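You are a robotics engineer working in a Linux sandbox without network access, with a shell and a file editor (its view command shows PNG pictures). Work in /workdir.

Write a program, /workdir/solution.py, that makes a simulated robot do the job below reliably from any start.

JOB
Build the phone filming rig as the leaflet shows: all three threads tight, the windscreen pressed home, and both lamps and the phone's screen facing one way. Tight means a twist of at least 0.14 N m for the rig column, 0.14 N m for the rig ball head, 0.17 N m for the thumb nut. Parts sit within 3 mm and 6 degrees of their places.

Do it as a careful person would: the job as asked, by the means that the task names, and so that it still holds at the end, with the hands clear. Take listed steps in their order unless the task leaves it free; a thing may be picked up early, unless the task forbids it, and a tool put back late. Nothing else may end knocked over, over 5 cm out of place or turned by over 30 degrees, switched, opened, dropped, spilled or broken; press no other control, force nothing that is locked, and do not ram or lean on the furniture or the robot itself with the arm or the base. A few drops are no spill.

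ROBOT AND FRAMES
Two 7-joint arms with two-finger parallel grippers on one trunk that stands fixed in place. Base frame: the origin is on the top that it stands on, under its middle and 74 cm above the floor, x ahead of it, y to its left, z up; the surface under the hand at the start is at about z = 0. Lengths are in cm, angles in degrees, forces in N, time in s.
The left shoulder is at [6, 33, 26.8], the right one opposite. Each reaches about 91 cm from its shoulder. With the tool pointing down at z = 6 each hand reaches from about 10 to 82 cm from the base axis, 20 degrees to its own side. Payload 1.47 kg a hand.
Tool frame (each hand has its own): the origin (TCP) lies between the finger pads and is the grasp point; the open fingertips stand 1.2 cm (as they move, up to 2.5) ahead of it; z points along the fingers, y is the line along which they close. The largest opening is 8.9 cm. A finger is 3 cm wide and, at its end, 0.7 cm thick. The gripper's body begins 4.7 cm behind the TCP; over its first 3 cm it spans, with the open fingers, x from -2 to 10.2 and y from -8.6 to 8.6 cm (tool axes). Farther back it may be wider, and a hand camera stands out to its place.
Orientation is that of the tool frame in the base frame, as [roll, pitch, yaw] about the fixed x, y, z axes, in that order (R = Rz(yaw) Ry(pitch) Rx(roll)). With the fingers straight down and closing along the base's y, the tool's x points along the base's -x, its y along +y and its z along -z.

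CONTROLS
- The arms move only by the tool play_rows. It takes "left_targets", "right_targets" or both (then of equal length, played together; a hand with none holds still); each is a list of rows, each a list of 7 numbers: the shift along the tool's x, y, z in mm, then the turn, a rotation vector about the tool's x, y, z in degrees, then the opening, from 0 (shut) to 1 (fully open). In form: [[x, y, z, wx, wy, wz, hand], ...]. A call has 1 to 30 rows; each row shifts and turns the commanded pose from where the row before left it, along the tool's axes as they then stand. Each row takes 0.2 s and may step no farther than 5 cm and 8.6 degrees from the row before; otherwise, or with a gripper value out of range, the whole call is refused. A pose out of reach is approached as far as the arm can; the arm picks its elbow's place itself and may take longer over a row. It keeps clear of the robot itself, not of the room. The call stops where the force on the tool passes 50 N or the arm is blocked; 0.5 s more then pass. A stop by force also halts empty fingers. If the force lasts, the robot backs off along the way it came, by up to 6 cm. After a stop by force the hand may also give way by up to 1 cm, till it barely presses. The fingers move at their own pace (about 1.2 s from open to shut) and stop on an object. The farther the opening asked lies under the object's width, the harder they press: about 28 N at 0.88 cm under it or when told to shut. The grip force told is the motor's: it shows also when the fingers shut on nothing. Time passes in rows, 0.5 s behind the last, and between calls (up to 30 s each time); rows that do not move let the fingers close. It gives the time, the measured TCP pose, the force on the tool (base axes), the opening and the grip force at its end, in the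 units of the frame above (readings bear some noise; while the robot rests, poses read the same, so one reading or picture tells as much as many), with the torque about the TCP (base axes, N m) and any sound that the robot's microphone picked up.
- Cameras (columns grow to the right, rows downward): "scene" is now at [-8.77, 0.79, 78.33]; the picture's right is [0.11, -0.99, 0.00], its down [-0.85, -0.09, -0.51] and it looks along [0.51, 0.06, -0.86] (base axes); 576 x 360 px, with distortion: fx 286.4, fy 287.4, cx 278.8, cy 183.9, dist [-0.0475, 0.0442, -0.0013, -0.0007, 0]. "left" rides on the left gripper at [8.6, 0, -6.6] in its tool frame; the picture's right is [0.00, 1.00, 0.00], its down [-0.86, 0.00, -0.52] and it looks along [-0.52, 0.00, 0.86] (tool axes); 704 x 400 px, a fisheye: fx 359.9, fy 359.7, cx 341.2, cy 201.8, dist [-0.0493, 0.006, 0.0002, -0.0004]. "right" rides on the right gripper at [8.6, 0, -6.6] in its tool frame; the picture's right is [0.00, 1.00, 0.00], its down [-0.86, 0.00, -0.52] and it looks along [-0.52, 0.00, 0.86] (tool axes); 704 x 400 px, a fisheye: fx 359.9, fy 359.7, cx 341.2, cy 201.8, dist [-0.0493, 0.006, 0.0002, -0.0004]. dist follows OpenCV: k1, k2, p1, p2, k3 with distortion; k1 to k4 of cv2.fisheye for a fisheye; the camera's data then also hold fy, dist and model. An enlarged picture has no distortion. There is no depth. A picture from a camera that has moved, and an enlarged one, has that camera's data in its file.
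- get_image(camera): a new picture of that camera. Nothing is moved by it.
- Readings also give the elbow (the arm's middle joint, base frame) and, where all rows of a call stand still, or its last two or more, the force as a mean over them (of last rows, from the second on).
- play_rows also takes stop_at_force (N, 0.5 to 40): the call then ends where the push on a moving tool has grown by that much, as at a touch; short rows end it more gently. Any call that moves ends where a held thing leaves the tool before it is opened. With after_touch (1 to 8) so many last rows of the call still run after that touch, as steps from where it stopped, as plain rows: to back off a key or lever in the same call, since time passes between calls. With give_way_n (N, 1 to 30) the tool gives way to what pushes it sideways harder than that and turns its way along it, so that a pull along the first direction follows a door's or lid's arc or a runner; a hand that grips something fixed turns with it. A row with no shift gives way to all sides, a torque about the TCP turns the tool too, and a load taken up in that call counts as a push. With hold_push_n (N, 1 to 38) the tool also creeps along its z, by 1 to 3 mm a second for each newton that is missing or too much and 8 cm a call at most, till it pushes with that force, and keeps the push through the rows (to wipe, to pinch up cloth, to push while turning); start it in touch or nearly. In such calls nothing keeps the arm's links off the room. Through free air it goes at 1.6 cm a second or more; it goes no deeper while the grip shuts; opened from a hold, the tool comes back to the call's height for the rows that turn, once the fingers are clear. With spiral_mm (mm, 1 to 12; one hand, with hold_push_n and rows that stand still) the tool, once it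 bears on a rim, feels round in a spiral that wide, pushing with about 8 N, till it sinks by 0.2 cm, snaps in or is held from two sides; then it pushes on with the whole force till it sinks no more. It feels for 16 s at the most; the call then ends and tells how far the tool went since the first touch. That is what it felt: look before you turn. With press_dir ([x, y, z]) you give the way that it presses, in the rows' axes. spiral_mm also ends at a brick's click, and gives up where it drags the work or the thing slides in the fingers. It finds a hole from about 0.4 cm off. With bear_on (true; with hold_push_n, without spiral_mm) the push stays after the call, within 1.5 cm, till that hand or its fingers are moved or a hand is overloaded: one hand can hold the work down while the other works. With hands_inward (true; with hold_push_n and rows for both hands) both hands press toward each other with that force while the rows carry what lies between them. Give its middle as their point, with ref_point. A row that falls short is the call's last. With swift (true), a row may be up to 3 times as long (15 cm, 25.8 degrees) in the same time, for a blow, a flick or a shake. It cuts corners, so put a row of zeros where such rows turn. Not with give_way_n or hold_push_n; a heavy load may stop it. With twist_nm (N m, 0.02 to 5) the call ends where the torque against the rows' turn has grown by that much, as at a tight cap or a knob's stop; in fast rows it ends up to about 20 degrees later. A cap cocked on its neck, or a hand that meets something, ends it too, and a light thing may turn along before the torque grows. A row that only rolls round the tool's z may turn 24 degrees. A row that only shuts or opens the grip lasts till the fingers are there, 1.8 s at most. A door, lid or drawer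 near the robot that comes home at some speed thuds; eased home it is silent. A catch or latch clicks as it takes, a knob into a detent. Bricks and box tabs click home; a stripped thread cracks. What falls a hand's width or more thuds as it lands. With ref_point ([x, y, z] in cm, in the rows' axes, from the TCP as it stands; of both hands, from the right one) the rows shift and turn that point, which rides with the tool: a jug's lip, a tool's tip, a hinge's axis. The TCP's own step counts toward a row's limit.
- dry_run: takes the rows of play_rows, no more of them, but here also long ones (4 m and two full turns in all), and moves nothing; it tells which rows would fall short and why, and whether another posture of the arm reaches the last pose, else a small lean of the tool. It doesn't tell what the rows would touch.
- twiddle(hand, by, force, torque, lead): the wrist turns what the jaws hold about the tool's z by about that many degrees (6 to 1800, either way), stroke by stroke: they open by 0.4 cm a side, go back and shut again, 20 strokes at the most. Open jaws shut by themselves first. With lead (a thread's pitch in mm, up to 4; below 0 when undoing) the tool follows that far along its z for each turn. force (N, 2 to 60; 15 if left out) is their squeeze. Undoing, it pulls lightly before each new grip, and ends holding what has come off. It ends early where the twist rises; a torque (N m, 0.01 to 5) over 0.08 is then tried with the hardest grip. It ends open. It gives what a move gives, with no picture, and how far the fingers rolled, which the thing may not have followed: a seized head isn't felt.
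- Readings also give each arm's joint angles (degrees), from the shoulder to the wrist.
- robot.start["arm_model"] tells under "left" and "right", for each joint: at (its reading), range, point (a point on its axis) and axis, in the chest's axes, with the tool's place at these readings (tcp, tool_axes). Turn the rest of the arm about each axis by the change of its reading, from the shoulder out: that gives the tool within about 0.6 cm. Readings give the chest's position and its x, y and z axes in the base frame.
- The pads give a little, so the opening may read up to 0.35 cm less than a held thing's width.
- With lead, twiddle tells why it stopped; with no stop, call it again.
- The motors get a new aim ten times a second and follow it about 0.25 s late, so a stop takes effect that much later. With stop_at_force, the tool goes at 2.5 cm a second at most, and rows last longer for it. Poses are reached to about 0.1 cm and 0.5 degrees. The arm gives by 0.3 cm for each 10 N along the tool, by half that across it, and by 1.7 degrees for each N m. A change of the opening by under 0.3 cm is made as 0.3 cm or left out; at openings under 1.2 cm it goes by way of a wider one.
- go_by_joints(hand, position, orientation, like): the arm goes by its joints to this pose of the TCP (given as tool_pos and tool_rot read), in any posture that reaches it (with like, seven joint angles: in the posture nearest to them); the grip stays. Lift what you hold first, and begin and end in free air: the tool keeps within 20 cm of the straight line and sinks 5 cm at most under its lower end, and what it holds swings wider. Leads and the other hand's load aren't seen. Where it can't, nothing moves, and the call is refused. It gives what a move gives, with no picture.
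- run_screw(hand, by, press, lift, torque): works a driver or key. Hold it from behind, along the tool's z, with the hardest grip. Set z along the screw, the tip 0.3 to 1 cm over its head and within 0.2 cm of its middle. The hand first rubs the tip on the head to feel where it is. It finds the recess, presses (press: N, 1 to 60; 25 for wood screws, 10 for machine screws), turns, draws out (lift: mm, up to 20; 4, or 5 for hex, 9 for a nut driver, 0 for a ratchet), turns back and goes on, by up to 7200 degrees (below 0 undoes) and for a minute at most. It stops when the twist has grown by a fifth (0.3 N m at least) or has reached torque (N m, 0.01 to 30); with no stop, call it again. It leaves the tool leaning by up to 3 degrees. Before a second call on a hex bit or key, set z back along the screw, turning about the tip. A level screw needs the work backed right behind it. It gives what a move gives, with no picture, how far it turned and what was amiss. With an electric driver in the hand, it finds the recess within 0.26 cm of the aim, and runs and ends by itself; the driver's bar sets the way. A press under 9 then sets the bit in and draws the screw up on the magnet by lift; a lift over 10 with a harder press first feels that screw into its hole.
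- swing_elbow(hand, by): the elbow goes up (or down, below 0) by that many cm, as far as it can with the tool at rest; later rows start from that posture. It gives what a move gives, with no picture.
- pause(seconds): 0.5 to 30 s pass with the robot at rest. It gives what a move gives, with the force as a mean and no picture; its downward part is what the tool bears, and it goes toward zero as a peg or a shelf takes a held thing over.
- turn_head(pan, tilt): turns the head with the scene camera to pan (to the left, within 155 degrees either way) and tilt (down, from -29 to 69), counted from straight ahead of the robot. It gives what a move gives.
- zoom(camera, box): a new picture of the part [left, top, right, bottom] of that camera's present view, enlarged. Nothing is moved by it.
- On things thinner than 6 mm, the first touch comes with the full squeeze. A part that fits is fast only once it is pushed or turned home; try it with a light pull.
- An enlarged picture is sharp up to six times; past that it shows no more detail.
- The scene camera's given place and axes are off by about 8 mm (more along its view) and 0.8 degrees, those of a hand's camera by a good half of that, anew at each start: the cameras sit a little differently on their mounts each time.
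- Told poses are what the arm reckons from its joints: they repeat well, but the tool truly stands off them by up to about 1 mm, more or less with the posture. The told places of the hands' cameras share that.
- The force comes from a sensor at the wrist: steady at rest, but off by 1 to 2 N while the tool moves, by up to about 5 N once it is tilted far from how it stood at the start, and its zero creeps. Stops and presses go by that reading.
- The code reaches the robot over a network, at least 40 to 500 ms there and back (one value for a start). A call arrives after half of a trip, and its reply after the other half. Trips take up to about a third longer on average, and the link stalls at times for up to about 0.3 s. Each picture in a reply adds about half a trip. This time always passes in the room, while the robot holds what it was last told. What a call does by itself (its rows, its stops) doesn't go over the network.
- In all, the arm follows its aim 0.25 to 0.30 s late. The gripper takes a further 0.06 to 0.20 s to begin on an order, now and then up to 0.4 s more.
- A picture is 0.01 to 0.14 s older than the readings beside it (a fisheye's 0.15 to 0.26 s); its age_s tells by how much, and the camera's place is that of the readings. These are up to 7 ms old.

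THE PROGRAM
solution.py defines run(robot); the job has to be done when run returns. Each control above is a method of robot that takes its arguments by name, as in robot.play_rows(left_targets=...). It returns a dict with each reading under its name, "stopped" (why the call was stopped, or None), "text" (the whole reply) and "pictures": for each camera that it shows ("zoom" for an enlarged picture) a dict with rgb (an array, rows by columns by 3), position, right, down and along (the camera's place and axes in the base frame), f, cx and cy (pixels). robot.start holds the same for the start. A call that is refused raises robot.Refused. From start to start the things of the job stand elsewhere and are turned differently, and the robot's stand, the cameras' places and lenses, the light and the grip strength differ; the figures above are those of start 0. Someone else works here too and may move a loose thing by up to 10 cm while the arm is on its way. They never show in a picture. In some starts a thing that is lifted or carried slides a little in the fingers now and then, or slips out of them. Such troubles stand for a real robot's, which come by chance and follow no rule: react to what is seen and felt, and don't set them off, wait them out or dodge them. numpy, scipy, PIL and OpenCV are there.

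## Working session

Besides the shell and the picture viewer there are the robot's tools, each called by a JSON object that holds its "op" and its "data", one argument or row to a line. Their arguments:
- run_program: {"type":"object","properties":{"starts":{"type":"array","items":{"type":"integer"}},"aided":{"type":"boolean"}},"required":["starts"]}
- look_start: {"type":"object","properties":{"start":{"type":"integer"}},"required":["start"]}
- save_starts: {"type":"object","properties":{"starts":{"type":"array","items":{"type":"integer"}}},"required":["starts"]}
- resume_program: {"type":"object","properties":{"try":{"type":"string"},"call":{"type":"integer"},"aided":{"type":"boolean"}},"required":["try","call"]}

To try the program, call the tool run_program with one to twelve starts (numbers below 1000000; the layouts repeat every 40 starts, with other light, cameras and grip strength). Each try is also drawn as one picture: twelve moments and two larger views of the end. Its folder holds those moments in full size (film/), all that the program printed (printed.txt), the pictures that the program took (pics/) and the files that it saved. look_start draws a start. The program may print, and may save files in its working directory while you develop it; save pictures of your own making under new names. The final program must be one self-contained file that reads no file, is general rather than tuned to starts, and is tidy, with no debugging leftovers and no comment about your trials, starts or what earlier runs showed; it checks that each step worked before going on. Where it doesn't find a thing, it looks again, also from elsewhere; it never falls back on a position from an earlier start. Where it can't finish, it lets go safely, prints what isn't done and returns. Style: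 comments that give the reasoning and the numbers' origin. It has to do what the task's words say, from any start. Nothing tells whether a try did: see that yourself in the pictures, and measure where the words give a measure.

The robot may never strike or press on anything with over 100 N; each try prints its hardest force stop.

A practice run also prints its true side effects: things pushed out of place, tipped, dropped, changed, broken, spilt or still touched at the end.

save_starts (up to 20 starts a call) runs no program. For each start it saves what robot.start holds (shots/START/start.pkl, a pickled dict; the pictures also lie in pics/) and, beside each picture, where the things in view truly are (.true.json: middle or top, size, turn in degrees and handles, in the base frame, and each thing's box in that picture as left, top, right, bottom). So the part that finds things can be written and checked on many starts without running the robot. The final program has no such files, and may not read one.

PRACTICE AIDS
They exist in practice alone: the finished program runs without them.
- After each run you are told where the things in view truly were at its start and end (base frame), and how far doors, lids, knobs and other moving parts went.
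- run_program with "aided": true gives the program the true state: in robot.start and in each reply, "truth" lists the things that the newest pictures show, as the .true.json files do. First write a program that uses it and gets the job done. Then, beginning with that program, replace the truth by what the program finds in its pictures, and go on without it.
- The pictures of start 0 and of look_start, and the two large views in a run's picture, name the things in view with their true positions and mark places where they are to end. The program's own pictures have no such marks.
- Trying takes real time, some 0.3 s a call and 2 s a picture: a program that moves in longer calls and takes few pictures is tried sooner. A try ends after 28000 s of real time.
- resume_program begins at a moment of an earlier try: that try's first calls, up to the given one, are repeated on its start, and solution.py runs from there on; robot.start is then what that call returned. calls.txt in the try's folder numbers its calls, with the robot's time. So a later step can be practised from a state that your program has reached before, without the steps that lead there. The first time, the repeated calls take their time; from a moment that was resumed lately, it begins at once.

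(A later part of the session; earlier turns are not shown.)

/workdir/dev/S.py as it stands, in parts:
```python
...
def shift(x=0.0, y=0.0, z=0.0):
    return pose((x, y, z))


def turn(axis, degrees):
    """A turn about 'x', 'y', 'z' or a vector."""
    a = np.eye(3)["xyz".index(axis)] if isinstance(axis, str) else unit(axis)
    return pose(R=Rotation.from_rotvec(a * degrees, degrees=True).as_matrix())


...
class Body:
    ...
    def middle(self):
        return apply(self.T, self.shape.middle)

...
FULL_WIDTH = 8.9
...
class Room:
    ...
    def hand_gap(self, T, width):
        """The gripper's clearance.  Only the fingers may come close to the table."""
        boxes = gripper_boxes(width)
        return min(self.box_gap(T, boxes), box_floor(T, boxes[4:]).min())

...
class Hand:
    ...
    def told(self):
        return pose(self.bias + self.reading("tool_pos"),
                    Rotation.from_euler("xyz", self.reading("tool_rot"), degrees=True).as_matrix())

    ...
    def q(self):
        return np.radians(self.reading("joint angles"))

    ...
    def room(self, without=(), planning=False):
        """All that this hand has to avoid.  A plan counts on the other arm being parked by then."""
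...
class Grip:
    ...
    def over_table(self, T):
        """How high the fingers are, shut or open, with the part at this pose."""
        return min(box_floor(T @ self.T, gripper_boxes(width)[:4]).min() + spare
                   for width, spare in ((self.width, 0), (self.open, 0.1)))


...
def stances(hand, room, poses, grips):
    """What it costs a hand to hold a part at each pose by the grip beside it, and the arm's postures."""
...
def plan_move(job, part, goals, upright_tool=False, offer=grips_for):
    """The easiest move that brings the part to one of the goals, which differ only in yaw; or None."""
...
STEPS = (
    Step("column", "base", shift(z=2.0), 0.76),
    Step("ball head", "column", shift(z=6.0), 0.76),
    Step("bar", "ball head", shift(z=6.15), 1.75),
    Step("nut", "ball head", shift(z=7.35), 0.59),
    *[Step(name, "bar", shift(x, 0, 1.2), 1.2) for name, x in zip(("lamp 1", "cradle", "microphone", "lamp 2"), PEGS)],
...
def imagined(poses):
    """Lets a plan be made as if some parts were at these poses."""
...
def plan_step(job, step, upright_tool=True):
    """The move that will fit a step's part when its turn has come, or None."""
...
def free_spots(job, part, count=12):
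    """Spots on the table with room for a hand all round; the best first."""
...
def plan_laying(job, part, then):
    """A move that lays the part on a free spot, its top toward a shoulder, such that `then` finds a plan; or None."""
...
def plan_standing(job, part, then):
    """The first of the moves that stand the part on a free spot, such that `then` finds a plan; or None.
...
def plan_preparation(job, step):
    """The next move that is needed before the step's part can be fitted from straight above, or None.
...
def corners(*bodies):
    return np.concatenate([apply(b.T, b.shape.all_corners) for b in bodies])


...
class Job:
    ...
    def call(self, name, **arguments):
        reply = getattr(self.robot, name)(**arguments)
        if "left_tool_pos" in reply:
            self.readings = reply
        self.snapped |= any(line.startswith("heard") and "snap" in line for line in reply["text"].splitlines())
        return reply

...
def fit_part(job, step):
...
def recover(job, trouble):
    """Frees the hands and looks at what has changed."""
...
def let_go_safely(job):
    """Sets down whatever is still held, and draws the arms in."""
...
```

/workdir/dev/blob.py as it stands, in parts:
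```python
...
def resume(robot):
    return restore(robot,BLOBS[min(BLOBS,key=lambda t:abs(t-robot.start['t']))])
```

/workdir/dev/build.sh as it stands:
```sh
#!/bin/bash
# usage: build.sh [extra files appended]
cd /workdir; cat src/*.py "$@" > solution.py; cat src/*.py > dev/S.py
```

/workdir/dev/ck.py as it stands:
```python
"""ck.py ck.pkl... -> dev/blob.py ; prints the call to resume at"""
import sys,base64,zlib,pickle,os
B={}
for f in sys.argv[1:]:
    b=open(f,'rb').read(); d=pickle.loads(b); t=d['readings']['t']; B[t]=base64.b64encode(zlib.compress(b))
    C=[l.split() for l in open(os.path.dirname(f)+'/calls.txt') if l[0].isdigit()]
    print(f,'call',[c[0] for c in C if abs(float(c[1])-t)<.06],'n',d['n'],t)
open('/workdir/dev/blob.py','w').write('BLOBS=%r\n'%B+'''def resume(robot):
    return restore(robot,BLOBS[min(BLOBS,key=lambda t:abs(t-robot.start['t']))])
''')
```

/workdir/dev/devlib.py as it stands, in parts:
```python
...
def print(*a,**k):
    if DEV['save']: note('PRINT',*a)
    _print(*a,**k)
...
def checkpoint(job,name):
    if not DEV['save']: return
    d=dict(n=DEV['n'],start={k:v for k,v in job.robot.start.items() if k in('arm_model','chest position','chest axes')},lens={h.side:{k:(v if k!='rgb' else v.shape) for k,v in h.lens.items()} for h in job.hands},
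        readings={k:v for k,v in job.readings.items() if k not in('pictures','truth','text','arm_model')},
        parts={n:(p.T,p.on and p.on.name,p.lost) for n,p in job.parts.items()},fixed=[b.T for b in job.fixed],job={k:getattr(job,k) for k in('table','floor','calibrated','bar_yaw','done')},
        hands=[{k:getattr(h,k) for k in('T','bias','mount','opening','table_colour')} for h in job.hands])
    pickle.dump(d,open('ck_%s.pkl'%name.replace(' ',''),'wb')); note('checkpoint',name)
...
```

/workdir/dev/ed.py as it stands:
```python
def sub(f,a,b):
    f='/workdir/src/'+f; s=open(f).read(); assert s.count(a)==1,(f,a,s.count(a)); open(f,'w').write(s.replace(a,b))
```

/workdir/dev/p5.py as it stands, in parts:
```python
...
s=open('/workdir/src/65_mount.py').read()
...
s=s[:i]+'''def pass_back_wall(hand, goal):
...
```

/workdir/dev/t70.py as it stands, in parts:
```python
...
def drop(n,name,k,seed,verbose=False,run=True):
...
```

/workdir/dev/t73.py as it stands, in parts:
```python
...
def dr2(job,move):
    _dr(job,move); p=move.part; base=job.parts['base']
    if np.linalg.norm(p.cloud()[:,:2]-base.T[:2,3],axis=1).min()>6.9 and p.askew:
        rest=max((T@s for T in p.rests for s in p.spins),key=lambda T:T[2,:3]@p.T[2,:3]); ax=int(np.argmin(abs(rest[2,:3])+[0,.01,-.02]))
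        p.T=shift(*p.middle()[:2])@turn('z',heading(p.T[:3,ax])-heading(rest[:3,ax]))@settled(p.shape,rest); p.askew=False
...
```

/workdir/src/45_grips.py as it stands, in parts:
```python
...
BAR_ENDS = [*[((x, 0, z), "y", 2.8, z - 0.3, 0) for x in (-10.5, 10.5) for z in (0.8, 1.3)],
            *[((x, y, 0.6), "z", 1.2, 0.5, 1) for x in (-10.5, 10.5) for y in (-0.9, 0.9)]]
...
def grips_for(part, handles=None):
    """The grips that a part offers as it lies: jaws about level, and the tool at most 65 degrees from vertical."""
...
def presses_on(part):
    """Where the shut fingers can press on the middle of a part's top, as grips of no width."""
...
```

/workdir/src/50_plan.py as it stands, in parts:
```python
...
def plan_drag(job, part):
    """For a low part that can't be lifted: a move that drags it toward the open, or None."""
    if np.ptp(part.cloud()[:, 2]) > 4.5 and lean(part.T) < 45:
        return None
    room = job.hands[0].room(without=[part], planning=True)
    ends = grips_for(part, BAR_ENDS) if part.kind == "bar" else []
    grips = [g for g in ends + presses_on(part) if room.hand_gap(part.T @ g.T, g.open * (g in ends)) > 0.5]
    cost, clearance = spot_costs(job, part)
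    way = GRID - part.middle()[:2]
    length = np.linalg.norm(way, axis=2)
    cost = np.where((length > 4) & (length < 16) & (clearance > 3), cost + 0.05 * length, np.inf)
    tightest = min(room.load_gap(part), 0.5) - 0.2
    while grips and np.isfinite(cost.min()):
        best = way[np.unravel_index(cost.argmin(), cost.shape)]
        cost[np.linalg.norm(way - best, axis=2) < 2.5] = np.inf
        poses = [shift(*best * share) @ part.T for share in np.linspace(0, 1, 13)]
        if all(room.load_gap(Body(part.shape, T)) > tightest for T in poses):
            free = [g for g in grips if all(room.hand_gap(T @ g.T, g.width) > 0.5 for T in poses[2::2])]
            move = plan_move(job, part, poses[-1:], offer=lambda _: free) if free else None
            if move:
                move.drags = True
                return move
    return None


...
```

View /workdir/dev/v.png

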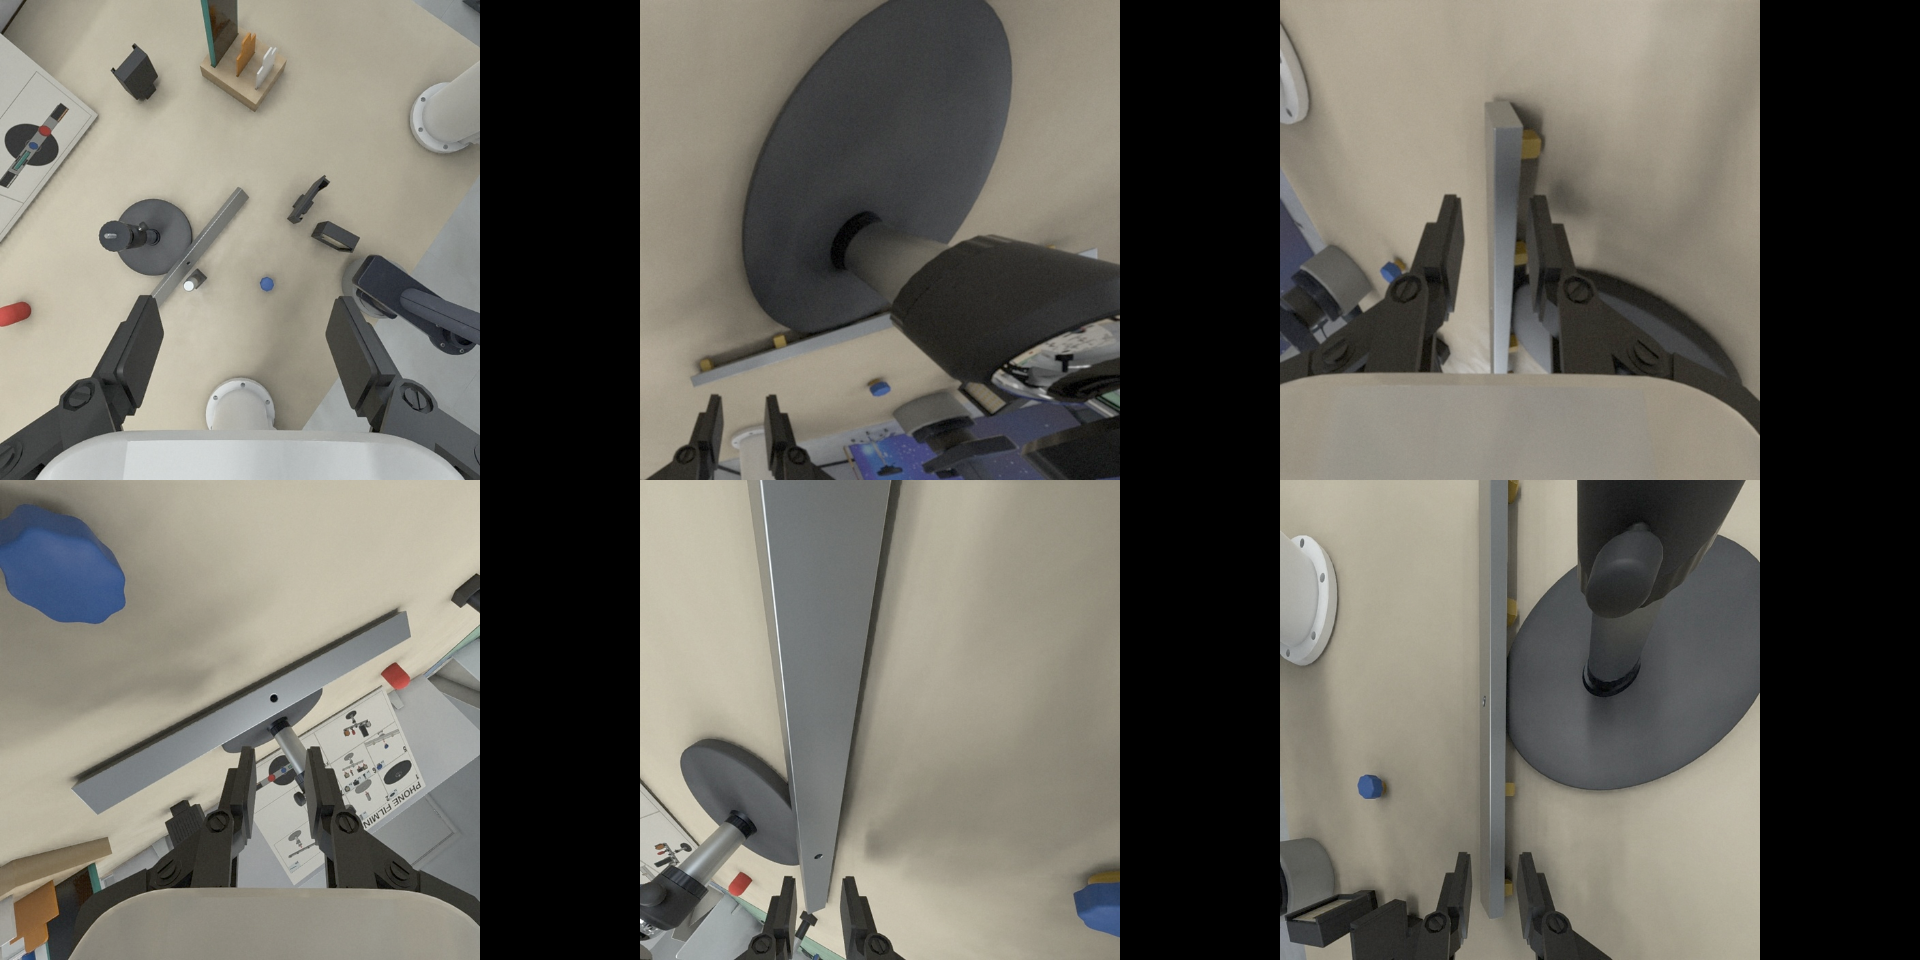

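```bash
cd /workdir/dev; python - <<'EOF'
from ed import sub
sub('50_plan.py','''    ends = grips_for(part, BAR_ENDS) if part.kind == "bar" else []
    grips = [g for g in ends + presses_on(part) if room.hand_gap(part.T @ g.T, g.open * (g in ends)) > 0.5]
''','''    grips = grips_for(part, BAR_ENDS) if part.kind == "bar" else presses_on(part)  # fingertips slide on the bar
    grips = [g for g in grips if room.hand_gap(part.T @ g.T, g.open * (g.width > 0)) > 0.5]
''')
EOF
cd ..; cat src/45_grips.py; python dev/ck.py runs/054_start6039/ck_bar0.pkl
```

```text
# ---------------------------------------------------------------- where to grip, and with which hand

class Grip:
    """A way to hold a part: the tool's pose in the part's frame, and the part's width there, or its range."""

    def __init__(self, T, width, cost, by_edges=False):
        self.T, self.cost, self.by_edges = T, cost, by_edges
        self.least, self.width = np.min(width), np.max(width)
        self.open = min(self.width + (1.2 if self.width < 1 else 1.8), FULL_WIDTH)  # on the way there and back

    def holds(self, width):
        """Whether jaws that shut to this width have the part.  The pads give by up to 0.35 cm."""
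        return self.least - min(0.45, self.least / 2) < width < self.width + 0.5

    def over_table(self, T):
        """How high the fingers are, shut or open, with the part at this pose."""
        return min(box_floor(T @ self.T, gripper_boxes(width)[:4]).min() + spare
                   for width, spare in ((self.width, 0), (self.open, 0.1)))


# Where the jaws can close on a part: a point that the pads are to cover, the axis of closing, the
# width there, how far the fingertips may reach past the point, and a cost for the poorer ones.
# Those that cost MAKESHIFT or more are only for getting a part out of an awkward spot.
# The foam squashes to about half, and the ball head's knob may or may not come between the jaws.
MAKESHIFT = 3
HANDLES = {
    "column": [((0, 0, 4.6), "y", 2.4, 1.2, 0), ((0, 0, 2), "y", 2.4, 1.2, 3), ((0, 0, 3.35), "z", 6.7, 0.9, 4)],
    "ball head": [((0, 0, 5.75), "y", 3.95, 1.5, 0), ((0, 0, 1.9), "y", (3.5, 4.7), 1.2, 4),
                  ((0, 0, 3.08), "z", 6.15, -0.5, 3)],
    "bar": [*[((x, 0, z), "y", 2.8, z - 0.3, abs(x) / 2 + 3 * (z - 0.8)) for x in (0, -3.5, 3.5) for z in (0.8, 1.3)],
            *[((x, y, 0.6), "z", 1.2, 0.5, 3 + abs(x) / 2) for x in (0, -3.5, 3.5) for y in (-0.9, 0.9)],
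            ((0, 0, 0.4), "y", 2.8, 0.5, 3)],
    "nut": [((0, 0, 1.45), "y", 2.4, 0.8, 0), ((0, 0, 1.0), "y", 2.4, 0.3, 3)],
    "lamp": [((0, 0.1, 5.2), "x", 5.8, 1.0, 0), ((0, -0.1, 5.2), "y", (2.2, 2.8), 1.0, 0.5)],
    "cradle": [((0, 0.69, 5.8), "y", 0.42, 1.0, 0), ((0, 0.1, 5.2), "x", 8.1, 1.0, 3)],
    "microphone": [((0, 0, 6.0), "y", 1.9, 1.2, 0)],
    "windscreen": [((0, 0, 2.6), "y", (1.5, 3.4), 1.0, 0), ((0, 0, 2.35), "z", (2, 4.7), 1.0, 4)],
    "phone": [((0, 0, 13.0), "y", 0.86, 1.2, 0),
              *[((x, 0, z), "y", 0.86, 1.0, 3) for x in (-2.4, 2.4) for z in (3, 7.4, 12)]],
    "filter": [((0, 0, 5.6), "y", 0.3, 0.6, 0)],
}
# The bar can also be drawn along the table by one end, between two pegs.  Lifted there, it would tip in the jaws.
BAR_ENDS = [*[((x, 0, z), "y", 2.8, z - 0.3, 0) for x in (-10.5, 10.5) for z in (0.8, 1.3)],
            *[((x, y, 0.6), "z", 1.2, 0.5, 1) for x in (-10.5, 10.5) for y in (-0.9, 0.9)]]
# A flat part that has fallen is taken by its side edges, with the pads' lowest corners: at which
# height of the part, its width there, and the tool's tilts.  An upright tool would cover more than a filter's tab.
EDGES = {"phone": [(8.5, 7.2, (0, 25, 35, 45, 55))], "cradle": [(5.0, 8.1, (25, 35, 45, 55))],
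         "filter": [(5.9, 2.2, (25, 35, 45, 55)), (2.6, 5.1, (0, 25))]}
ROUND = ("column", "ball head", "nut", "windscreen")
# The turns about its z axis after which a part is the same again.
SPINS = {**{kind: range(0, 360, 30) for kind in ROUND}, "microphone": (0, 90, 180, 270), "bar": (0, 180),
         "filter": (0, 180), "lamp": (0,), "cradle": (0,), "phone": (0,)}


class Part(Body):
    def __init__(self, name):
        self.name, self.kind = name, "filter" if "filter" in name else name.rstrip(" 12")
        super().__init__(SHAPES[name.rstrip(" 12")], np.eye(4))
        self.spins = [turn("z", a) for a in SPINS.get(self.kind, (0,))]
        self.rests = [T for T in rests(self.shape, self.spins) if name not in RACK or T[2, 2] > -0.1]
        self.lost = True  # whether it has to be looked for
        self.askew = False  # whether it may lie on top of something, or lean on it
        self.on = None  # the part of the rig that carries it
        self.failed = []  # the moves that did not work out
        self.mistaken = []  # the poses at which a close look did not find it

    def yaw_for(self, cm):
        """A round part that stands shows no yaw, so it keeps the one that its grip was planned with."""
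        return 0.01 if self.kind in ROUND and abs(self.T[2, 2]) > 0.99 else super().yaw_for(cm)

    def stack(self):
        """The parts from the bottom up to this one."""
        return (self.on.stack() if self.on else []) + [self]

    @property
    def fitted(self):
        return self.stack()[0].kind == "base"


def from_above(point, closing):
    """The tool at a point with this line of closing, and pointing down as well as it then can."""
    down = unit(closing * closing[2] - UP)
    return pose(point, np.column_stack([np.cross(closing, down), closing, down]))


def grips_for(part, handles=None):
    """The grips that a part offers as it lies: jaws about level, and the tool at most 65 degrees from vertical."""
    grips, spins, T = [], part.spins, part.T
    if part.kind in ROUND and abs(T[2, 2]) < 0.97:
        spins = [turn("z", heading(T[2, :2]))]  # it lies or leans: the one spin that makes its y axis level
    for (point, axis, width, depth, cost), spin in itertools.product(handles or HANDLES[part.kind], spins):
        for sign in (1, -1) if len(spins) == 1 else (1,):
            closing, widest = sign * (T @ spin)[:3, "xyz".index(axis)], np.max(width)
            for tilt in (0, -25, 25, -35, 35, -45, 45, -55, 55, -65, 65) if abs(closing[2]) < 0.7 else ():
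                tool = from_above(apply(T @ spin, point), closing) @ turn("y", tilt)
                tool = tool @ shift(z=depth - fingertip(widest))
                # The fingers stay 1.5 mm off the table, as long as enough of the pads still covers the point.
                back = max(0.15 - box_floor(tool, gripper_boxes(widest)[:2]).min(), 0) / -tool[2, 2]
                if back < max(depth, 0) + 0.1:
                    grips.append(Grip(inv(T) @ tool @ shift(z=-back), width, cost + 4 * closing[2] ** 2))
    for z, width, tilts in EDGES.get(part.kind, ()) if lean(T) > 20 and abs(T[2, 0]) < 0.6 else ():
        for sign, tilt in itertools.product((1, -1), sorted({*tilts, *(-t for t in tilts)})):
            tool = from_above(apply(T, (0, 0, z)) + 0.1 * UP, sign * T[:3, 0]) @ turn("y", tilt)
            grips.append(Grip(inv(T) @ tool @ shift(1.5 * np.sign(tilt), 0, -fingertip(width)), width, MAKESHIFT, True))
    # A long part may be in the way of the gripper's body or camera.
    cloud = part.shape.cloud()[::4]
    return [g for g in grips if box_distance(apply(inv(g.T), cloud), gripper_boxes(g.width)[8:]).min() > 0.8]


def presses_on(part):
    """Where the shut fingers can press on the middle of a part's top, as grips of no width."""
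    over = apply(part.T, part.shape.centroid) + 10 * UP
    (depth,), _ = part.shape.cast(apply(inv(part.T), over), -part.T[None, 2, :3])
    tools = [shift(*(over - depth * UP)) @ turn("z", yaw) @ DOWN @ turn("y", tilt)
             @ shift(1.5 * np.sign(tilt), 0, -fingertip(0))
             for yaw in range(0, 360, 30) for tilt in (0, -30, 30, -45, 45, -60, 60) if np.isfinite(depth)]
    return [Grip(inv(part.T) @ tool, 0, 0) for tool in tools]


def retreat(part, grip):
    """How far the tool has to back along its z axis till the open fingers are clear of the part."""
    c = apply(inv(grip.T), part.shape.cloud())
    between = (abs(c[:, 0]) < 2.2) & (abs(c[:, 1]) < grip.open / 2 + 2)
    return max(fingertip(grip.open) - c[between, 2].min(initial=9) + 1, 3)


class Move:
    """A plan: one hand takes a part by a grip and brings it to a goal."""

    def __init__(self, part, hand, grip, goal, cost, q):
        self.part, self.hand, self.grip, self.cost = part, hand, grip, cost
        self.start, self.goal, self.q = part.T, goal, q  # q: the arm's postures at these two
        self.drags = False  # whether the part stays on the table

    def way_cost(self, room):
        """What the straight ways at both ends add to the cost: back along the tool, and upward with the part."""
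        cost, arm = 0, self.hand.arm
        for T, q, rise in zip((self.start, self.goal), self.q, (3, 7.2)):
            tool = T @ self.grip.T
            poses = np.array([tool, tool @ shift(z=-retreat(self.part, self.grip) - 1), shift(z=rise) @ tool])
            postures, arrived = arm.descend(poses, np.tile(q, (3, 1)), 12)
            gap = min(room.arm_gap(*stance, self.grip.open) for stance in zip(postures, poses))
            if not arrived.all() or gap < 1 or room.hand_gap(poses[1], self.grip.open) < 0.5:
                return np.inf
            cost += max(arm.strain(postures).max() - arm.strain(q), 0) + 2 * max(1 - gap / 5, 0) ** 2
        return cost


def stances(hand, room, poses, grips):
    """What it costs a hand to hold a part at each pose by the grip beside it, and the arm's postures."""
    cost, q = np.full(len(grips), np.inf), np.zeros((len(grips), 7))
    for i, (T, grip) in enumerate(zip(poses, grips)):
        tool = T @ grip.T
        if tool[2, 2] > -0.4 or grip.over_table(T) < 0.1:
            continue
        wide, narrow = room.hand_gap(tool, grip.open), room.hand_gap(tool, grip.width)
        if wide > 0.15 and narrow > 0.15:
            gap = min(wide, room.hand_gap(tool @ shift(z=-3), grip.open), room.hand_gap(tool @ shift(z=-7), grip.open))
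            if gap > 0.15:
                cost[i] = 2 * max(1 - gap / 2.5, 0) ** 2
    good = np.nonzero(np.isfinite(cost))[0]
    if len(good):
        q[good], strain = hand.arm.solve([poses[i] @ grips[i].T for i in good])
        cost[good] += strain
    return cost, q


def plan_move(job, part, goals, upright_tool=False, offer=grips_for):
    """The easiest move that brings the part to one of the goals, which differ only in yaw; or None."""
    grips = [g for g in offer(part) if (goals[0] @ g.T)[2, 2] < (-0.995 if upright_tool else -0.4)
             and not (upright_tool and g.cost >= MAKESHIFT)]
    options = []
    for hand in job.hands:
        room = hand.room(without=[part], planning=True)
        take, q_take = stances(hand, room, [part.T] * len(grips), grips)
        for i, grip in enumerate(grips):  # what has failed is tried again only when little else is left
            take[i] += grip.cost + sum(1 + 2 * (apart(m.grip.T, grip.T)[1] < 20) for m in part.failed
                                       if m.hand is hand and apart(m.start, part.T)[0] < 1.5)
        best = [i for i in np.argsort(take)[:max(8, 72 // len(goals))] if np.isfinite(take[i])]
        # Where the fingers would meet the table first, the part is let go up to 7 mm above it.
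        pairs = [(i, shift(z=np.clip(0.15 - grips[i].over_table(goal), 0, 0.7)) @ goal)
                 for i, goal in itertools.product(best, goals)]
        give, q_give = stances(hand, room, [T for _, T in pairs], [grips[i] for i, _ in pairs])
        for (i, goal), cost, q in zip(pairs, give, q_give):
            tilts = (part.T @ grips[i].T)[2, 2] + (goal @ grips[i].T)[2, 2] + 2
            total = take[i] + cost + 2 * tilts + 0.1 * abs(q - q_take[i]).max() + 6 * (goal - goals[0])[2, 3]
            if np.isfinite(total):
                options.append((Move(part, hand, grips[i], goal, total, (q_take[i], q)), room))
    best, least = None, np.inf
    for move, room in sorted(options, key=lambda o: o[0].cost)[:60]:
        if move.cost < least - 0.1:
            move.cost += move.way_cost(room)
            if move.cost < least:
                best, least = move, move.cost
    return best
runs/054_start6039/ck_bar0.pkl call ['484', '485'] n 466 915.2
```

```bash
cd /workdir; cat > dev/e74.py <<'EOF'

def run(robot):
    job=resume(robot); job.call('pause',seconds=.5)
    for h in job.hands: h.T=h.told(); h.opening=h.width/FULL_WIDTH
    step=STEPS[2]
    for i in range(4):
        checkpoint(job,'bar%d'%i)
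        try: fit_part(job,step); job.done.append(step.part); print('bar fitted'); break
        except Trouble as t: print(t); recover(job,t)
    let_go_safely(job)
EOF
bash dev/build.sh dev/devlib.py dev/blob.py dev/e74.py
```

```text
(no output)
```

{"op": "resume_program", "data": {
  "try": "054_start6039",
  "call": 485
}}

```text
start 6039: the program ran to its end; ended at 1246 s after 187 calls; force stops 0; side effects: none; picture: runs/055_start6039/film.png
truly, at the start (base frame, cm): cross bar middle [25.2, 51.6, 1.2], turned -38.0 degrees; video lamp middle [54.5, -6.1, 3.4], turned 83.0 degrees; white lamp filter middle [37.0, -19.0, 4.8], turned -90.0 degrees; video lamp middle [11.5, -2.6, 3.4], turned -173.0 degrees; orange lamp filter middle [41.0, -19.0, 4.8], turned -90.0 degrees; phone cradle middle [18.5, -5.0, 3.5], turned -92.0 degrees; teal phone middle [45.5, -19.0, 8.0], turned -90.0 degrees; rig microphone middle [26.7, 17.2, 3.8], turned -10.0 degrees; rig column middle [49.8, 7.0, 1.2], turned -57.0 degrees; rig ball head middle [38.7, 28.8, 1.9], turned 48.0 degrees; thumb nut middle [15.7, 10.6, 1.1], turned -171.0 degrees; foam windscreen middle [23.3, 3.1, 1.7], turned -167.0 degrees; weighted rig base middle [37.5, 15.5, 1.4], turned -90.0 degrees; leaflet middle [69.5, 23.3, 13.3], turned -93.0 degrees
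truly, at the end (base frame, cm): cross bar middle [37.5, 15.5, 15.3], turned -92.0 degrees; video lamp middle [54.5, -6.1, 3.4], turned 83.0 degrees; white lamp filter middle [37.0, -19.0, 4.8], turned -90.0 degrees; video lamp middle [11.5, -2.6, 3.4], turned -173.0 degrees; orange lamp filter middle [41.0, -19.0, 4.8], turned -90.0 degrees; phone cradle middle [18.5, -5.0, 3.5], turned -92.0 degrees; teal phone middle [45.5, -19.0, 8.0], turned -90.0 degrees; rig microphone middle [33.9, 44.5, 3.8], turned 120.0 degrees; rig column middle [37.5, 15.5, 5.4], turned -136.0 degrees; rig ball head middle [37.3, 15.0, 12.0], turned -111.0 degrees; thumb nut middle [15.5, 9.7, 1.1], turned -159.0 degrees; foam windscreen middle [50.1, 40.9, 2.4], turned 129.0 degrees
the bar slipped
bar fitted
```

```bash
cd /workdir; cut -c1-200 runs/055_start6039/log.txt | grep -v "review" | head -90
```

```text
[467 916] checkpoint bar0
[467 916] SHIFT microphone left 5.67 [34. 44.5]
[471 938] measure microphone 1 q1.00 n218 [-0.1 -0.13 0.02 -0.07 -0.13 -0.02] 1.00
[474 942] measure microphone 2 q0.99 n447 [-0.01 0. 0.05 -0.05 0.05 -0.15] 1.00
[478 947] width 1.88 23.20 [-0.4 -0.7 1.3]
[480 948] hold microphone q1.00 n153 [ 0.01 0.02 0.08 -0.08 -0.14 -0.14] None 1.88
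[486 956] hold microphone q0.99 n152 [-0.05 0. 0.06 0.06 0. 0.01] 0.06 1.88
[490 963] put down [0.1 0.13 0.11] [-0.3 0.5 0.5]
[494 968] measure microphone 1 q1.00 n260 [-0.01 -0. 0.09 0.1 -0.02 0.18] 1.00
[494 968] SHIFT bar left 4.46 [21.09 18.57]
[499 982] measure bar 1 q0.94 n141 [ 0.23 0.06 -0.02 0.09 1.27 0. ] 0.94
[503 988] measure bar 2 q0.96 n240 [-0.04 -0.01 0.01 0.03 -0.23 0.02] 0.99
[507 992] width 1.20 22.80 [-0.9 0.3 1. ]
[510 998] drawn [-0.1 0. -1.8] [-8.21 3.07 0.2 ]
[524 1018] search bar 0.72 [21.25 17.19 2.08] 130.43
[524 1018] askew 0.79 [22.15 17.44 0.8 ] [ 0. -0.74 -0.67]
[524 1018] SHIFT bar left 12.27 [21.31 20.64]
[530 1046] measure bar 1 q0.93 n187 [ 0.22 1.43 -0.17 0.12 2.36 0.32] 0.93
[534 1055] measure bar 2 q0.94 n283 [-0.05 0.02 -0.02 -0.01 -0.67 -0.11] 0.96
[538 1060] width 1.20 23.00 [-0.8 0.7 1.5]
[540 1061] hold bar q0.97 n38 [-0.05 -0.01 -0.01 -0.22 -0.07 0.05] None 1.20
[543 1068] stopped: stopped (left hand): the held thing left the tool; the commanded pose is now the measured one
[544 1070] PRINT the bar slipped
[554 1086] search bar 0.70 [13.66 13.07 0.14] 0.10
[554 1086] askew 0.73 [13.59 12.71 0.68] [ 0. -0.75 -0.67]
[554 1086] search nut 0.42 [15.24 11.03 1.17] 89.99
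[554 1086] askew 0.47 [15.61 9.63 0.82] [0.16 0.13 0.98]
[584 1144] search nut 0.92 [15.55 9.67 -0.01] 0.00
[584 1144] checkpoint bar1
[584 1144] SHIFT bar right 4.69 [24.5 6. ]
[589 1157] measure bar 1 q0.92 n192 [ 0.07 -0.04 -0.03 0.53 -0.02 -0.19] 0.92
[593 1163] measure bar 2 q0.91 n469 [ 0.02 -0.02 -0.08 -1.08 0.46 -0.12] 0.92
[597 1167] width 2.81 22.90 [-0.6 0.1 0.9]
[599 1168] hold bar q0.94 n201 [-0.02 0.01 0.11 0.11 -0.22 0.3 ] None 2.81
[605 1177] hold bar q0.93 n197 [-0.03 -0.01 0.08 0.56 0.44 -0.25] 0.10 2.81
[609 1184] put down [-0.02 -0.07 -0.02] [-0.7 -0.7 -1.4]
[613 1188] measure bar 1 q0.94 n271 [-0.02 -0.43 -0.02 0.04 -0.04 0.23] 0.94
[613 1188] FIT bar right 1.24 2.80 [[ 65. 14. -0. 138. 0. 28. -26.] [ 57. 24. -0. 96. 0. 61. -30.]]
[618 1195] measure bar 1 q0.97 n237 [0.04 0.28 0.08 0.18 0.02 0.13] 0.97
[621 1199] measure bar 2 q0.95 n526 [-0.01 -0.02 -0.01 0.07 -0.14 -0.11] 0.93
[625 1204] width 2.81 22.80 [-0.6 -1.2 -0.5]
[627 1205] hold bar q0.99 n192 [-0.08 -0.01 0.12 0.08 -1.11 0.01] None 2.81
[636 1216] measure ball head 2 q0.79 n513 [ 0.12 -0. 0.04 0. -0. -0. ] 0.76
[640 1221] hold bar q0.97 n200 [-0.04 0.01 0.2 -0.17 1.66 0.1 ] 0.14 2.81
[647 1236] stop -0.13 [-0.1 -0.2 0.2]
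[647 1236] down bar -0.13
[651 1241] measure bar 1 q0.98 n182 [ 0.04 -0.02 -0.02 -0.19 -0.39 -0.19] 0.98
[651 1241] PRINT bar fitted
```

```bash
cd /workdir/dev; cat > t74.py <<'EOF'
from t73 import *
job,step=drop(39,'microphone',1,3,run=False); p=job.parts['microphone']
P=offl._print
P(p.T.round(2), p.askew)
for i in range(3):
    t=time.time(); m=plan_preparation(job,step)
    if not m: P('none'); break
    P(m.part.name,m.drags,m.cost,m.goal[:3,3].round(1),time.time()-t)
    if m.drags: dr2(job,m)
    else: m.part.T=m.goal
    P(p.T.round(2),p.askew,len(grips_for(p)))
P([s[:2,3] for s in free_spots(job,p)])
with imagined({p:shift(*list(free_spots(job,p))[0][:2,3])}): P(plan_step(job,step))
P(job.parts['bar'].T.round(2), [ (n,q.fitted) for n,q in job.parts.items()])
EOF
timeout 550 python t74.py 2>&1 | tail -50 | cut -c1-300; sed -n 1,80p fake.py
```

```text
[[ 0.04  0.06 -1.   41.87]
 [ 1.   -0.03  0.04 21.42]
 [-0.03 -1.   -0.06  2.97]
 [ 0.    0.    0.    1.  ]] True
microphone True 4.731002505305028 [47.8 23.4  3. ] 20.441465854644775
[[ 0.04  0.06 -1.   47.79]
 [ 1.   -0.    0.04 23.36]
 [ 0.   -1.   -0.06  1.4 ]
 [ 0.    0.    0.    1.  ]] False 10
microphone True 1.7495542675039921 [54.8 26.4  1.4] 11.03548526763916
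[[ 0.04  0.06 -1.   54.79]
 [ 1.   -0.    0.04 26.36]
 [ 0.   -1.   -0.06  1.4 ]
 [ 0.    0.    0.    1.  ]] False 10
microphone True 0.7500694286092628 [55.3 30.4  1.4] 11.751530885696411
[[ 0.04  0.06 -1.   55.29]
 [ 1.   -0.    0.04 30.36]
 [ 0.   -1.   -0.06  1.4 ]
 [ 0.    0.    0.    1.  ]] False 10
[array([36.5, 44.5]), array([51.5, 29. ]), array([20. ,  7.5]), array([18.5, 17.5]), array([20.5, -1.5]), array([52., 38.]), array([ 23.5, -10. ]), array([52.5, 20. ]), array([50.5,  5.5]), array([28. , 48.5]), array([29. , 39.5]), array([44.5, -2.5])]
<offl.Move object at 0x7fd5486ca960>
[[-0.19  0.98  0.   37.5 ]
 [-0.98 -0.19  0.   15.5 ]
 [ 0.    0.    1.   14.15]
 [ 0.    0.    0.    1.  ]] [('base', True), ('column', True), ('ball head', True), ('bar', True), ('nut', True), ('lamp 1', True), ('cradle', True), ('microphone', False), ('lamp 2', False), ('windscreen', False), ('white filter', False), ('phone', False), ('orange filter', False)]
"""kinematic fake: fake.py layouts..."""
import offl
from offl import *
class Kin(FakeRobot):
    def __init__(s,n):
        super().__init__(n); s.r={k:v for k,v in s.start.items() if k not in('pictures',)}; s.arm={h:Arm(s.start,h) for h in('left','right')}; s.r['t']=0; s.job=None; s.bad=[]
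        s.q={h:np.radians(s.r[h+'_joint angles']) for h in s.arm}; s.sync()
    def sync(s,**k):
        for h,a in s.arm.items():
            T=a.forward(s.q[h][None])[0][0]; s.r[h+'_tool_pos']=T[:3,3].tolist(); s.r[h+'_tool_rot']=Rotation.from_matrix(T[:3,:3]).as_euler('xyz',degrees=True).tolist(); s.r[h+'_joint angles']=np.degrees(s.q[h]).tolist()
        return {**s.r,'stopped':None,'text':'',**k}
    def dry_run(s,**k): return dict(text='ok')
    def pause(s,seconds): s.r['t']+=seconds+.3; return s.sync()
    def go_by_joints(s,hand,position,orientation,like):
        T=pose(position,Rotation.from_euler('xyz',orientation,degrees=True).as_matrix()); q,ok=s.arm[hand].descend(T[None],np.radians(like)[None],6)
        o='left' if hand=='right' else 'right'; ob=s.arm[o].balls(s.q[o])
        for u in np.linspace(0,1,12)[1:]:
            qq=s.q[hand]+(q[0]-s.q[hand])*u; TT=s.arm[hand].forward(qq[None])[0][0]
            if min(ball_gap(s.arm[hand].balls(qq)[1:],ob),(box_distance(apply(inv(TT),ob[:,:3]),gripper_boxes(5)).min(1)-ob[:,3]).min())<5: raise s.Refused('other arm')
        s.r['t']+=1.5+abs(q[0]-s.q[hand]).max(); s.q[hand]=q[0]; return s.sync()
    def play_rows(s,**k):
        for h,a in s.arm.items():
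            rows=k.get(h+'_targets')
            if rows:
                T=a.forward(s.q[h][None])[0][0]; q=s.q[h][None]
                for i,r in enumerate(rows):
                    T=T@twist_pose(np.array(r[:6])/ROW_UNITS)
                    if i%6==5 or i==len(rows)-1:
                        q,ok=a.descend(T[None],q,6)
                        if not ok[0]: s.bad.append('short'); note('SHORT',h,T[:3,3],np.degrees(q[0]).round())
                s.q[h]=q[0]; w=rows[-1][6]*FULL_WIDTH; hand=s.job.hands[h=='right']
                s.r[h+'_width']=max(w,s.job.move.grip.width) if s.job.move and s.job.move.hand is hand else w; s.r['t']+=.2*len(rows)+.8
        return s.sync()
class DummyFit:
    def __init__(s,views,body,*a): s.T=body.T; s.quality=s.newest=1.; s.count=99
class DV: pass
def zoom(s,c,h):
    v=DV(); v.gripper=gripper_body(s.T,s.width); v.eye=(s.T@CAMERA)[:3,3]; s.job.robot.r['t']+=1.5; return v
def fasten(job,step,hand,goal):
    p=hand.held
    if p.name in THREADS:
        hand.go(shift(z=1.2)@goal@inv(hand.hold)); wind_back(hand,-170); turn_held(hand,320); wind_back(hand,0)
    else: hand.go(goal@inv(hand.hold))
    open_hand(hand); p.T=goal; draw_back(hand,p)
def fb(job,hand): job.parts['bar'].T=job.parts['bar'].T@turn('z',-8)
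def la(job,p): note('LOOK AGAIN')
offl.Fit=DummyFit; Hand.zoom=zoom; offl.screw_on=offl.press_on=offl.set_in=fasten; offl.find_bar_again=fb; offl.look_again=la
_pd=offl.put_down
def pd(job,hand,goal,q):
    _s=Hand.slide
    def sl(s,g,step=2.,**o): return _s(s,shift(z=.5)@g if o.get('stop_at_force')==2.5 else g,step,**o)
    Hand.slide=sl
    try: _pd(job,hand,goal,q)
    finally: Hand.slide=_s
offl.look_from_head=lambda *a: None; offl.put_down=pd; offl.check_way_round=lambda *a: None
def dr(job,move):
    hand=move.hand; job.other(hand).park(); hand.set_width(0); tool=shift(z=.7)@move.part.T@move.grip.T; hand.travel(tool@shift(z=-3),move.q[0]); hand.go(tool); hand.go(shift(z=.7)@move.goal@move.grip.T); move.part.T=move.goal; hand.go(hand.T@shift(z=-4)); note('PRINT','drag',lean(hand.T@DOWN))
offl.drag=dr
offl.print=lambda *a: note('PRINT',*a)
def one(n,verbose=False):
    DEV['quiet']=not verbose; DEV['n']=0; LOG.clear(); r=Kin(n); job=r.job=truth_job(n,r); t=time.time()
    for h in job.hands: r.q[h.side]=PARKED.copy()
    job.readings=r.sync()
    for h in job.hands: h.T=h.told()
    choose_bar_yaw(job); build(job)
    let_go_safely(job)
    s=''
    for l in LOG:
        w=l.split('] ',1)[1].split()
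        if w[0] in('FIT','SHIFT'):
            i=[x in('left','right') for x in w].index(True); s+=' %s%s:%s%.1f'%('>' if w[0]=='SHIFT' else '',''.join(x[:3] for x in w[1:i])[:4],w[i][0].upper(),float(w[i+1]))
        elif w[0] in('PRINT','SHORT','REFUSED'):
            m=' {'+' '.join(w[1:]).replace('Fitting the ','').replace('there is ','')[:50]+'}'
            if not s.endswith(m): s+=m
    _print(n,'OK' if len(job.done)==12 else 'FAIL','%.0fs'%(time.time()-t),'yaw%d'%job.bar_yaw,s,flush=True); return job
_print=offl._print
if __name__=='__main__':
    for n in sys.argv[1:]: one(int(n),len(sys.argv)==2 and 'V' in os.environ)
```

```bash
cd /workdir/dev; cat > t74.py <<'EOF'
from t73 import *
job,step=drop(39,'microphone',1,3,run=False); p=job.parts['microphone']
P=offl._print
p.T=shift(55.3,30.4)@turn('z',88)@turn('x',-93.5)@shift(0,-1.4,0); p.askew=False
p.T=shift(z=-corners(p)[:,2].min())@p.T
P(p.T.round(2))
for g in grips_for(p): P((p.T@g.T)[:3,2].round(2),(p.T@g.T)[:3,3].round(2),g.cost,g.over_table(p.T))
then=lambda: plan_step(job,step)
for spot in list(free_spots(job,p))[:6]:
    goals=[spot@turn('z',a) for a in range(0,360,30)]
    m=plan_move(job,p,goals); P('stand',spot[:2,3],m and m.cost)
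class A: cost=0
m=plan_laying(job,p,lambda:A); P('lay',m and (m.cost,m.goal.round(2)))
if m:
  with imagined({p:m.goal}):
    for g in grips_for(p): P((p.T@g.T)[:3,2].round(2),(p.T@g.T)[:3,3].round(2),g.cost,g.over_table(p.T))
    for spot in list(free_spots(job,p))[:6]:
        goals=[spot@turn('z',a) for a in range(0,360,30)]
        m2=plan_move(job,p,goals); P('stand',spot[:2,3],m2 and m2.cost)
m=plan_standing(job,p,then); P(m and (m.cost,m.goal.round(2)))
EOF
timeout 550 python t74.py 2>&1 | tail -70 | cut -c1-200
```

```text
[[ 0.03  0.06 -1.   55.21]
 [ 1.   -0.    0.03 30.4 ]
 [ 0.   -1.   -0.06  1.4 ]
 [ 0.    0.    0.    1.  ]]
[ 0.  0. -1.] [49.23 30.61  2.62] 1.9648022010980212e-31 0.14999999999999947
[-0.42  0.01 -0.91] [50.18 30.58  3.06] 1.9648022010980212e-31 0.1499999999999999
[ 0.42 -0.01 -0.91] [48.28 30.65  3.06] 1.9648022010980212e-31 0.15000000000000036
[-0.57  0.02 -0.82] [50.67 30.56  3.09] 1.9648022010980212e-31 0.1499999999999999
[ 0.57 -0.02 -0.82] [47.79 30.66  3.09] 1.9648022010980212e-31 0.15000000000000036
[ 0.  0. -1.] [49.23 30.61  2.62] 1.9648022010980212e-31 0.14999999999999947
[ 0.42 -0.01 -0.91] [48.28 30.65  3.06] 1.9648022010980212e-31 0.15000000000000036
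[-0.42  0.01 -0.91] [50.18 30.58  3.06] 1.9648022010980212e-31 0.1499999999999999
[ 0.57 -0.02 -0.82] [47.79 30.66  3.09] 1.9648022010980212e-31 0.15000000000000036
[-0.57  0.02 -0.82] [50.67 30.56  3.09] 1.9648022010980212e-31 0.1499999999999999
stand [36.5 44.5] None
stand [51.5 29. ] None
stand [20.   7.5] None
stand [18.5 17.5] None
stand [20.5 -1.5] None
stand [52. 38.] None
lay None
None
```

```bash
cd /workdir/dev; cat > t74.py <<'EOF'
from t73 import *
job,step=drop(39,'microphone',1,3,run=False); p=job.parts['microphone']
P=offl._print
p.T=shift(55.3,30.4)@turn('z',88)@turn('x',-93.5)@shift(0,-1.4,0); p.askew=False
p.T=shift(z=-corners(p)[:,2].min())@p.T
G=grips_for(p)
for h in job.hands:
    room=h.room(without=[p],planning=True)
    P(h.side,stances(h,room,[p.T]*len(G),G)[0].round(1),[round(room.hand_gap(p.T@g.T,g.open),1) for g in G])
for n,q in job.parts.items(): P(n,q.middle().round(1),q.fitted)
for T in p.rests: P(T.round(2))
EOF
timeout 550 python t74.py 2>&1 | tail -70 | cut -c1-200
```

```text
left [0.3 inf inf inf inf inf inf inf inf inf] [np.float64(1.6), np.float64(-0.4), np.float64(-3.3), np.float64(-1.2), np.float64(-3.8), np.float64(-0.4), np.float64(-3.3), np.float64(1.2), np.float64
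right [inf inf inf inf inf inf inf inf inf inf] [np.float64(1.6), np.float64(-0.4), np.float64(-3.3), np.float64(-1.2), np.float64(-3.8), np.float64(-0.4), np.float64(-3.3), np.float64(1.2), np.float6
base [37.5 15.5  1.4] True
column [37.5 15.5  5.4] True
ball head [37.5 15.5 12. ] True
bar [37.5 15.5 15.4] True
nut [37.5 15.5 16.4] True
lamp 1 [40.1 29.8 18.7] True
cradle [38.7 21.8 18.8] True
microphone [51.4 30.5  1.2] False
lamp 2 [54.5 -6.1  3.4] False
windscreen [49.5 48.5  2.4] False
white filter [ 37.  -19.    4.8] False
phone [ 45.5 -19.    8. ] False
orange filter [ 41.  -19.    4.8] False
[[ 1.  0.  0.  0.]
 [ 0.  1.  0.  0.]
 [ 0.  0.  1. -0.]
 [ 0.  0.  0.  1.]]
[[ 1.    0.    0.    0.  ]
 [ 0.   -0.06  1.   -3.79]
 [ 0.   -1.   -0.06  1.4 ]
 [ 0.    0.    0.    1.  ]]
[[-1.   0.   0.  -0. ]
 [ 0.   1.   0.   0. ]
 [-0.   0.  -1.   7.6]
 [ 0.   0.   0.   1. ]]
```

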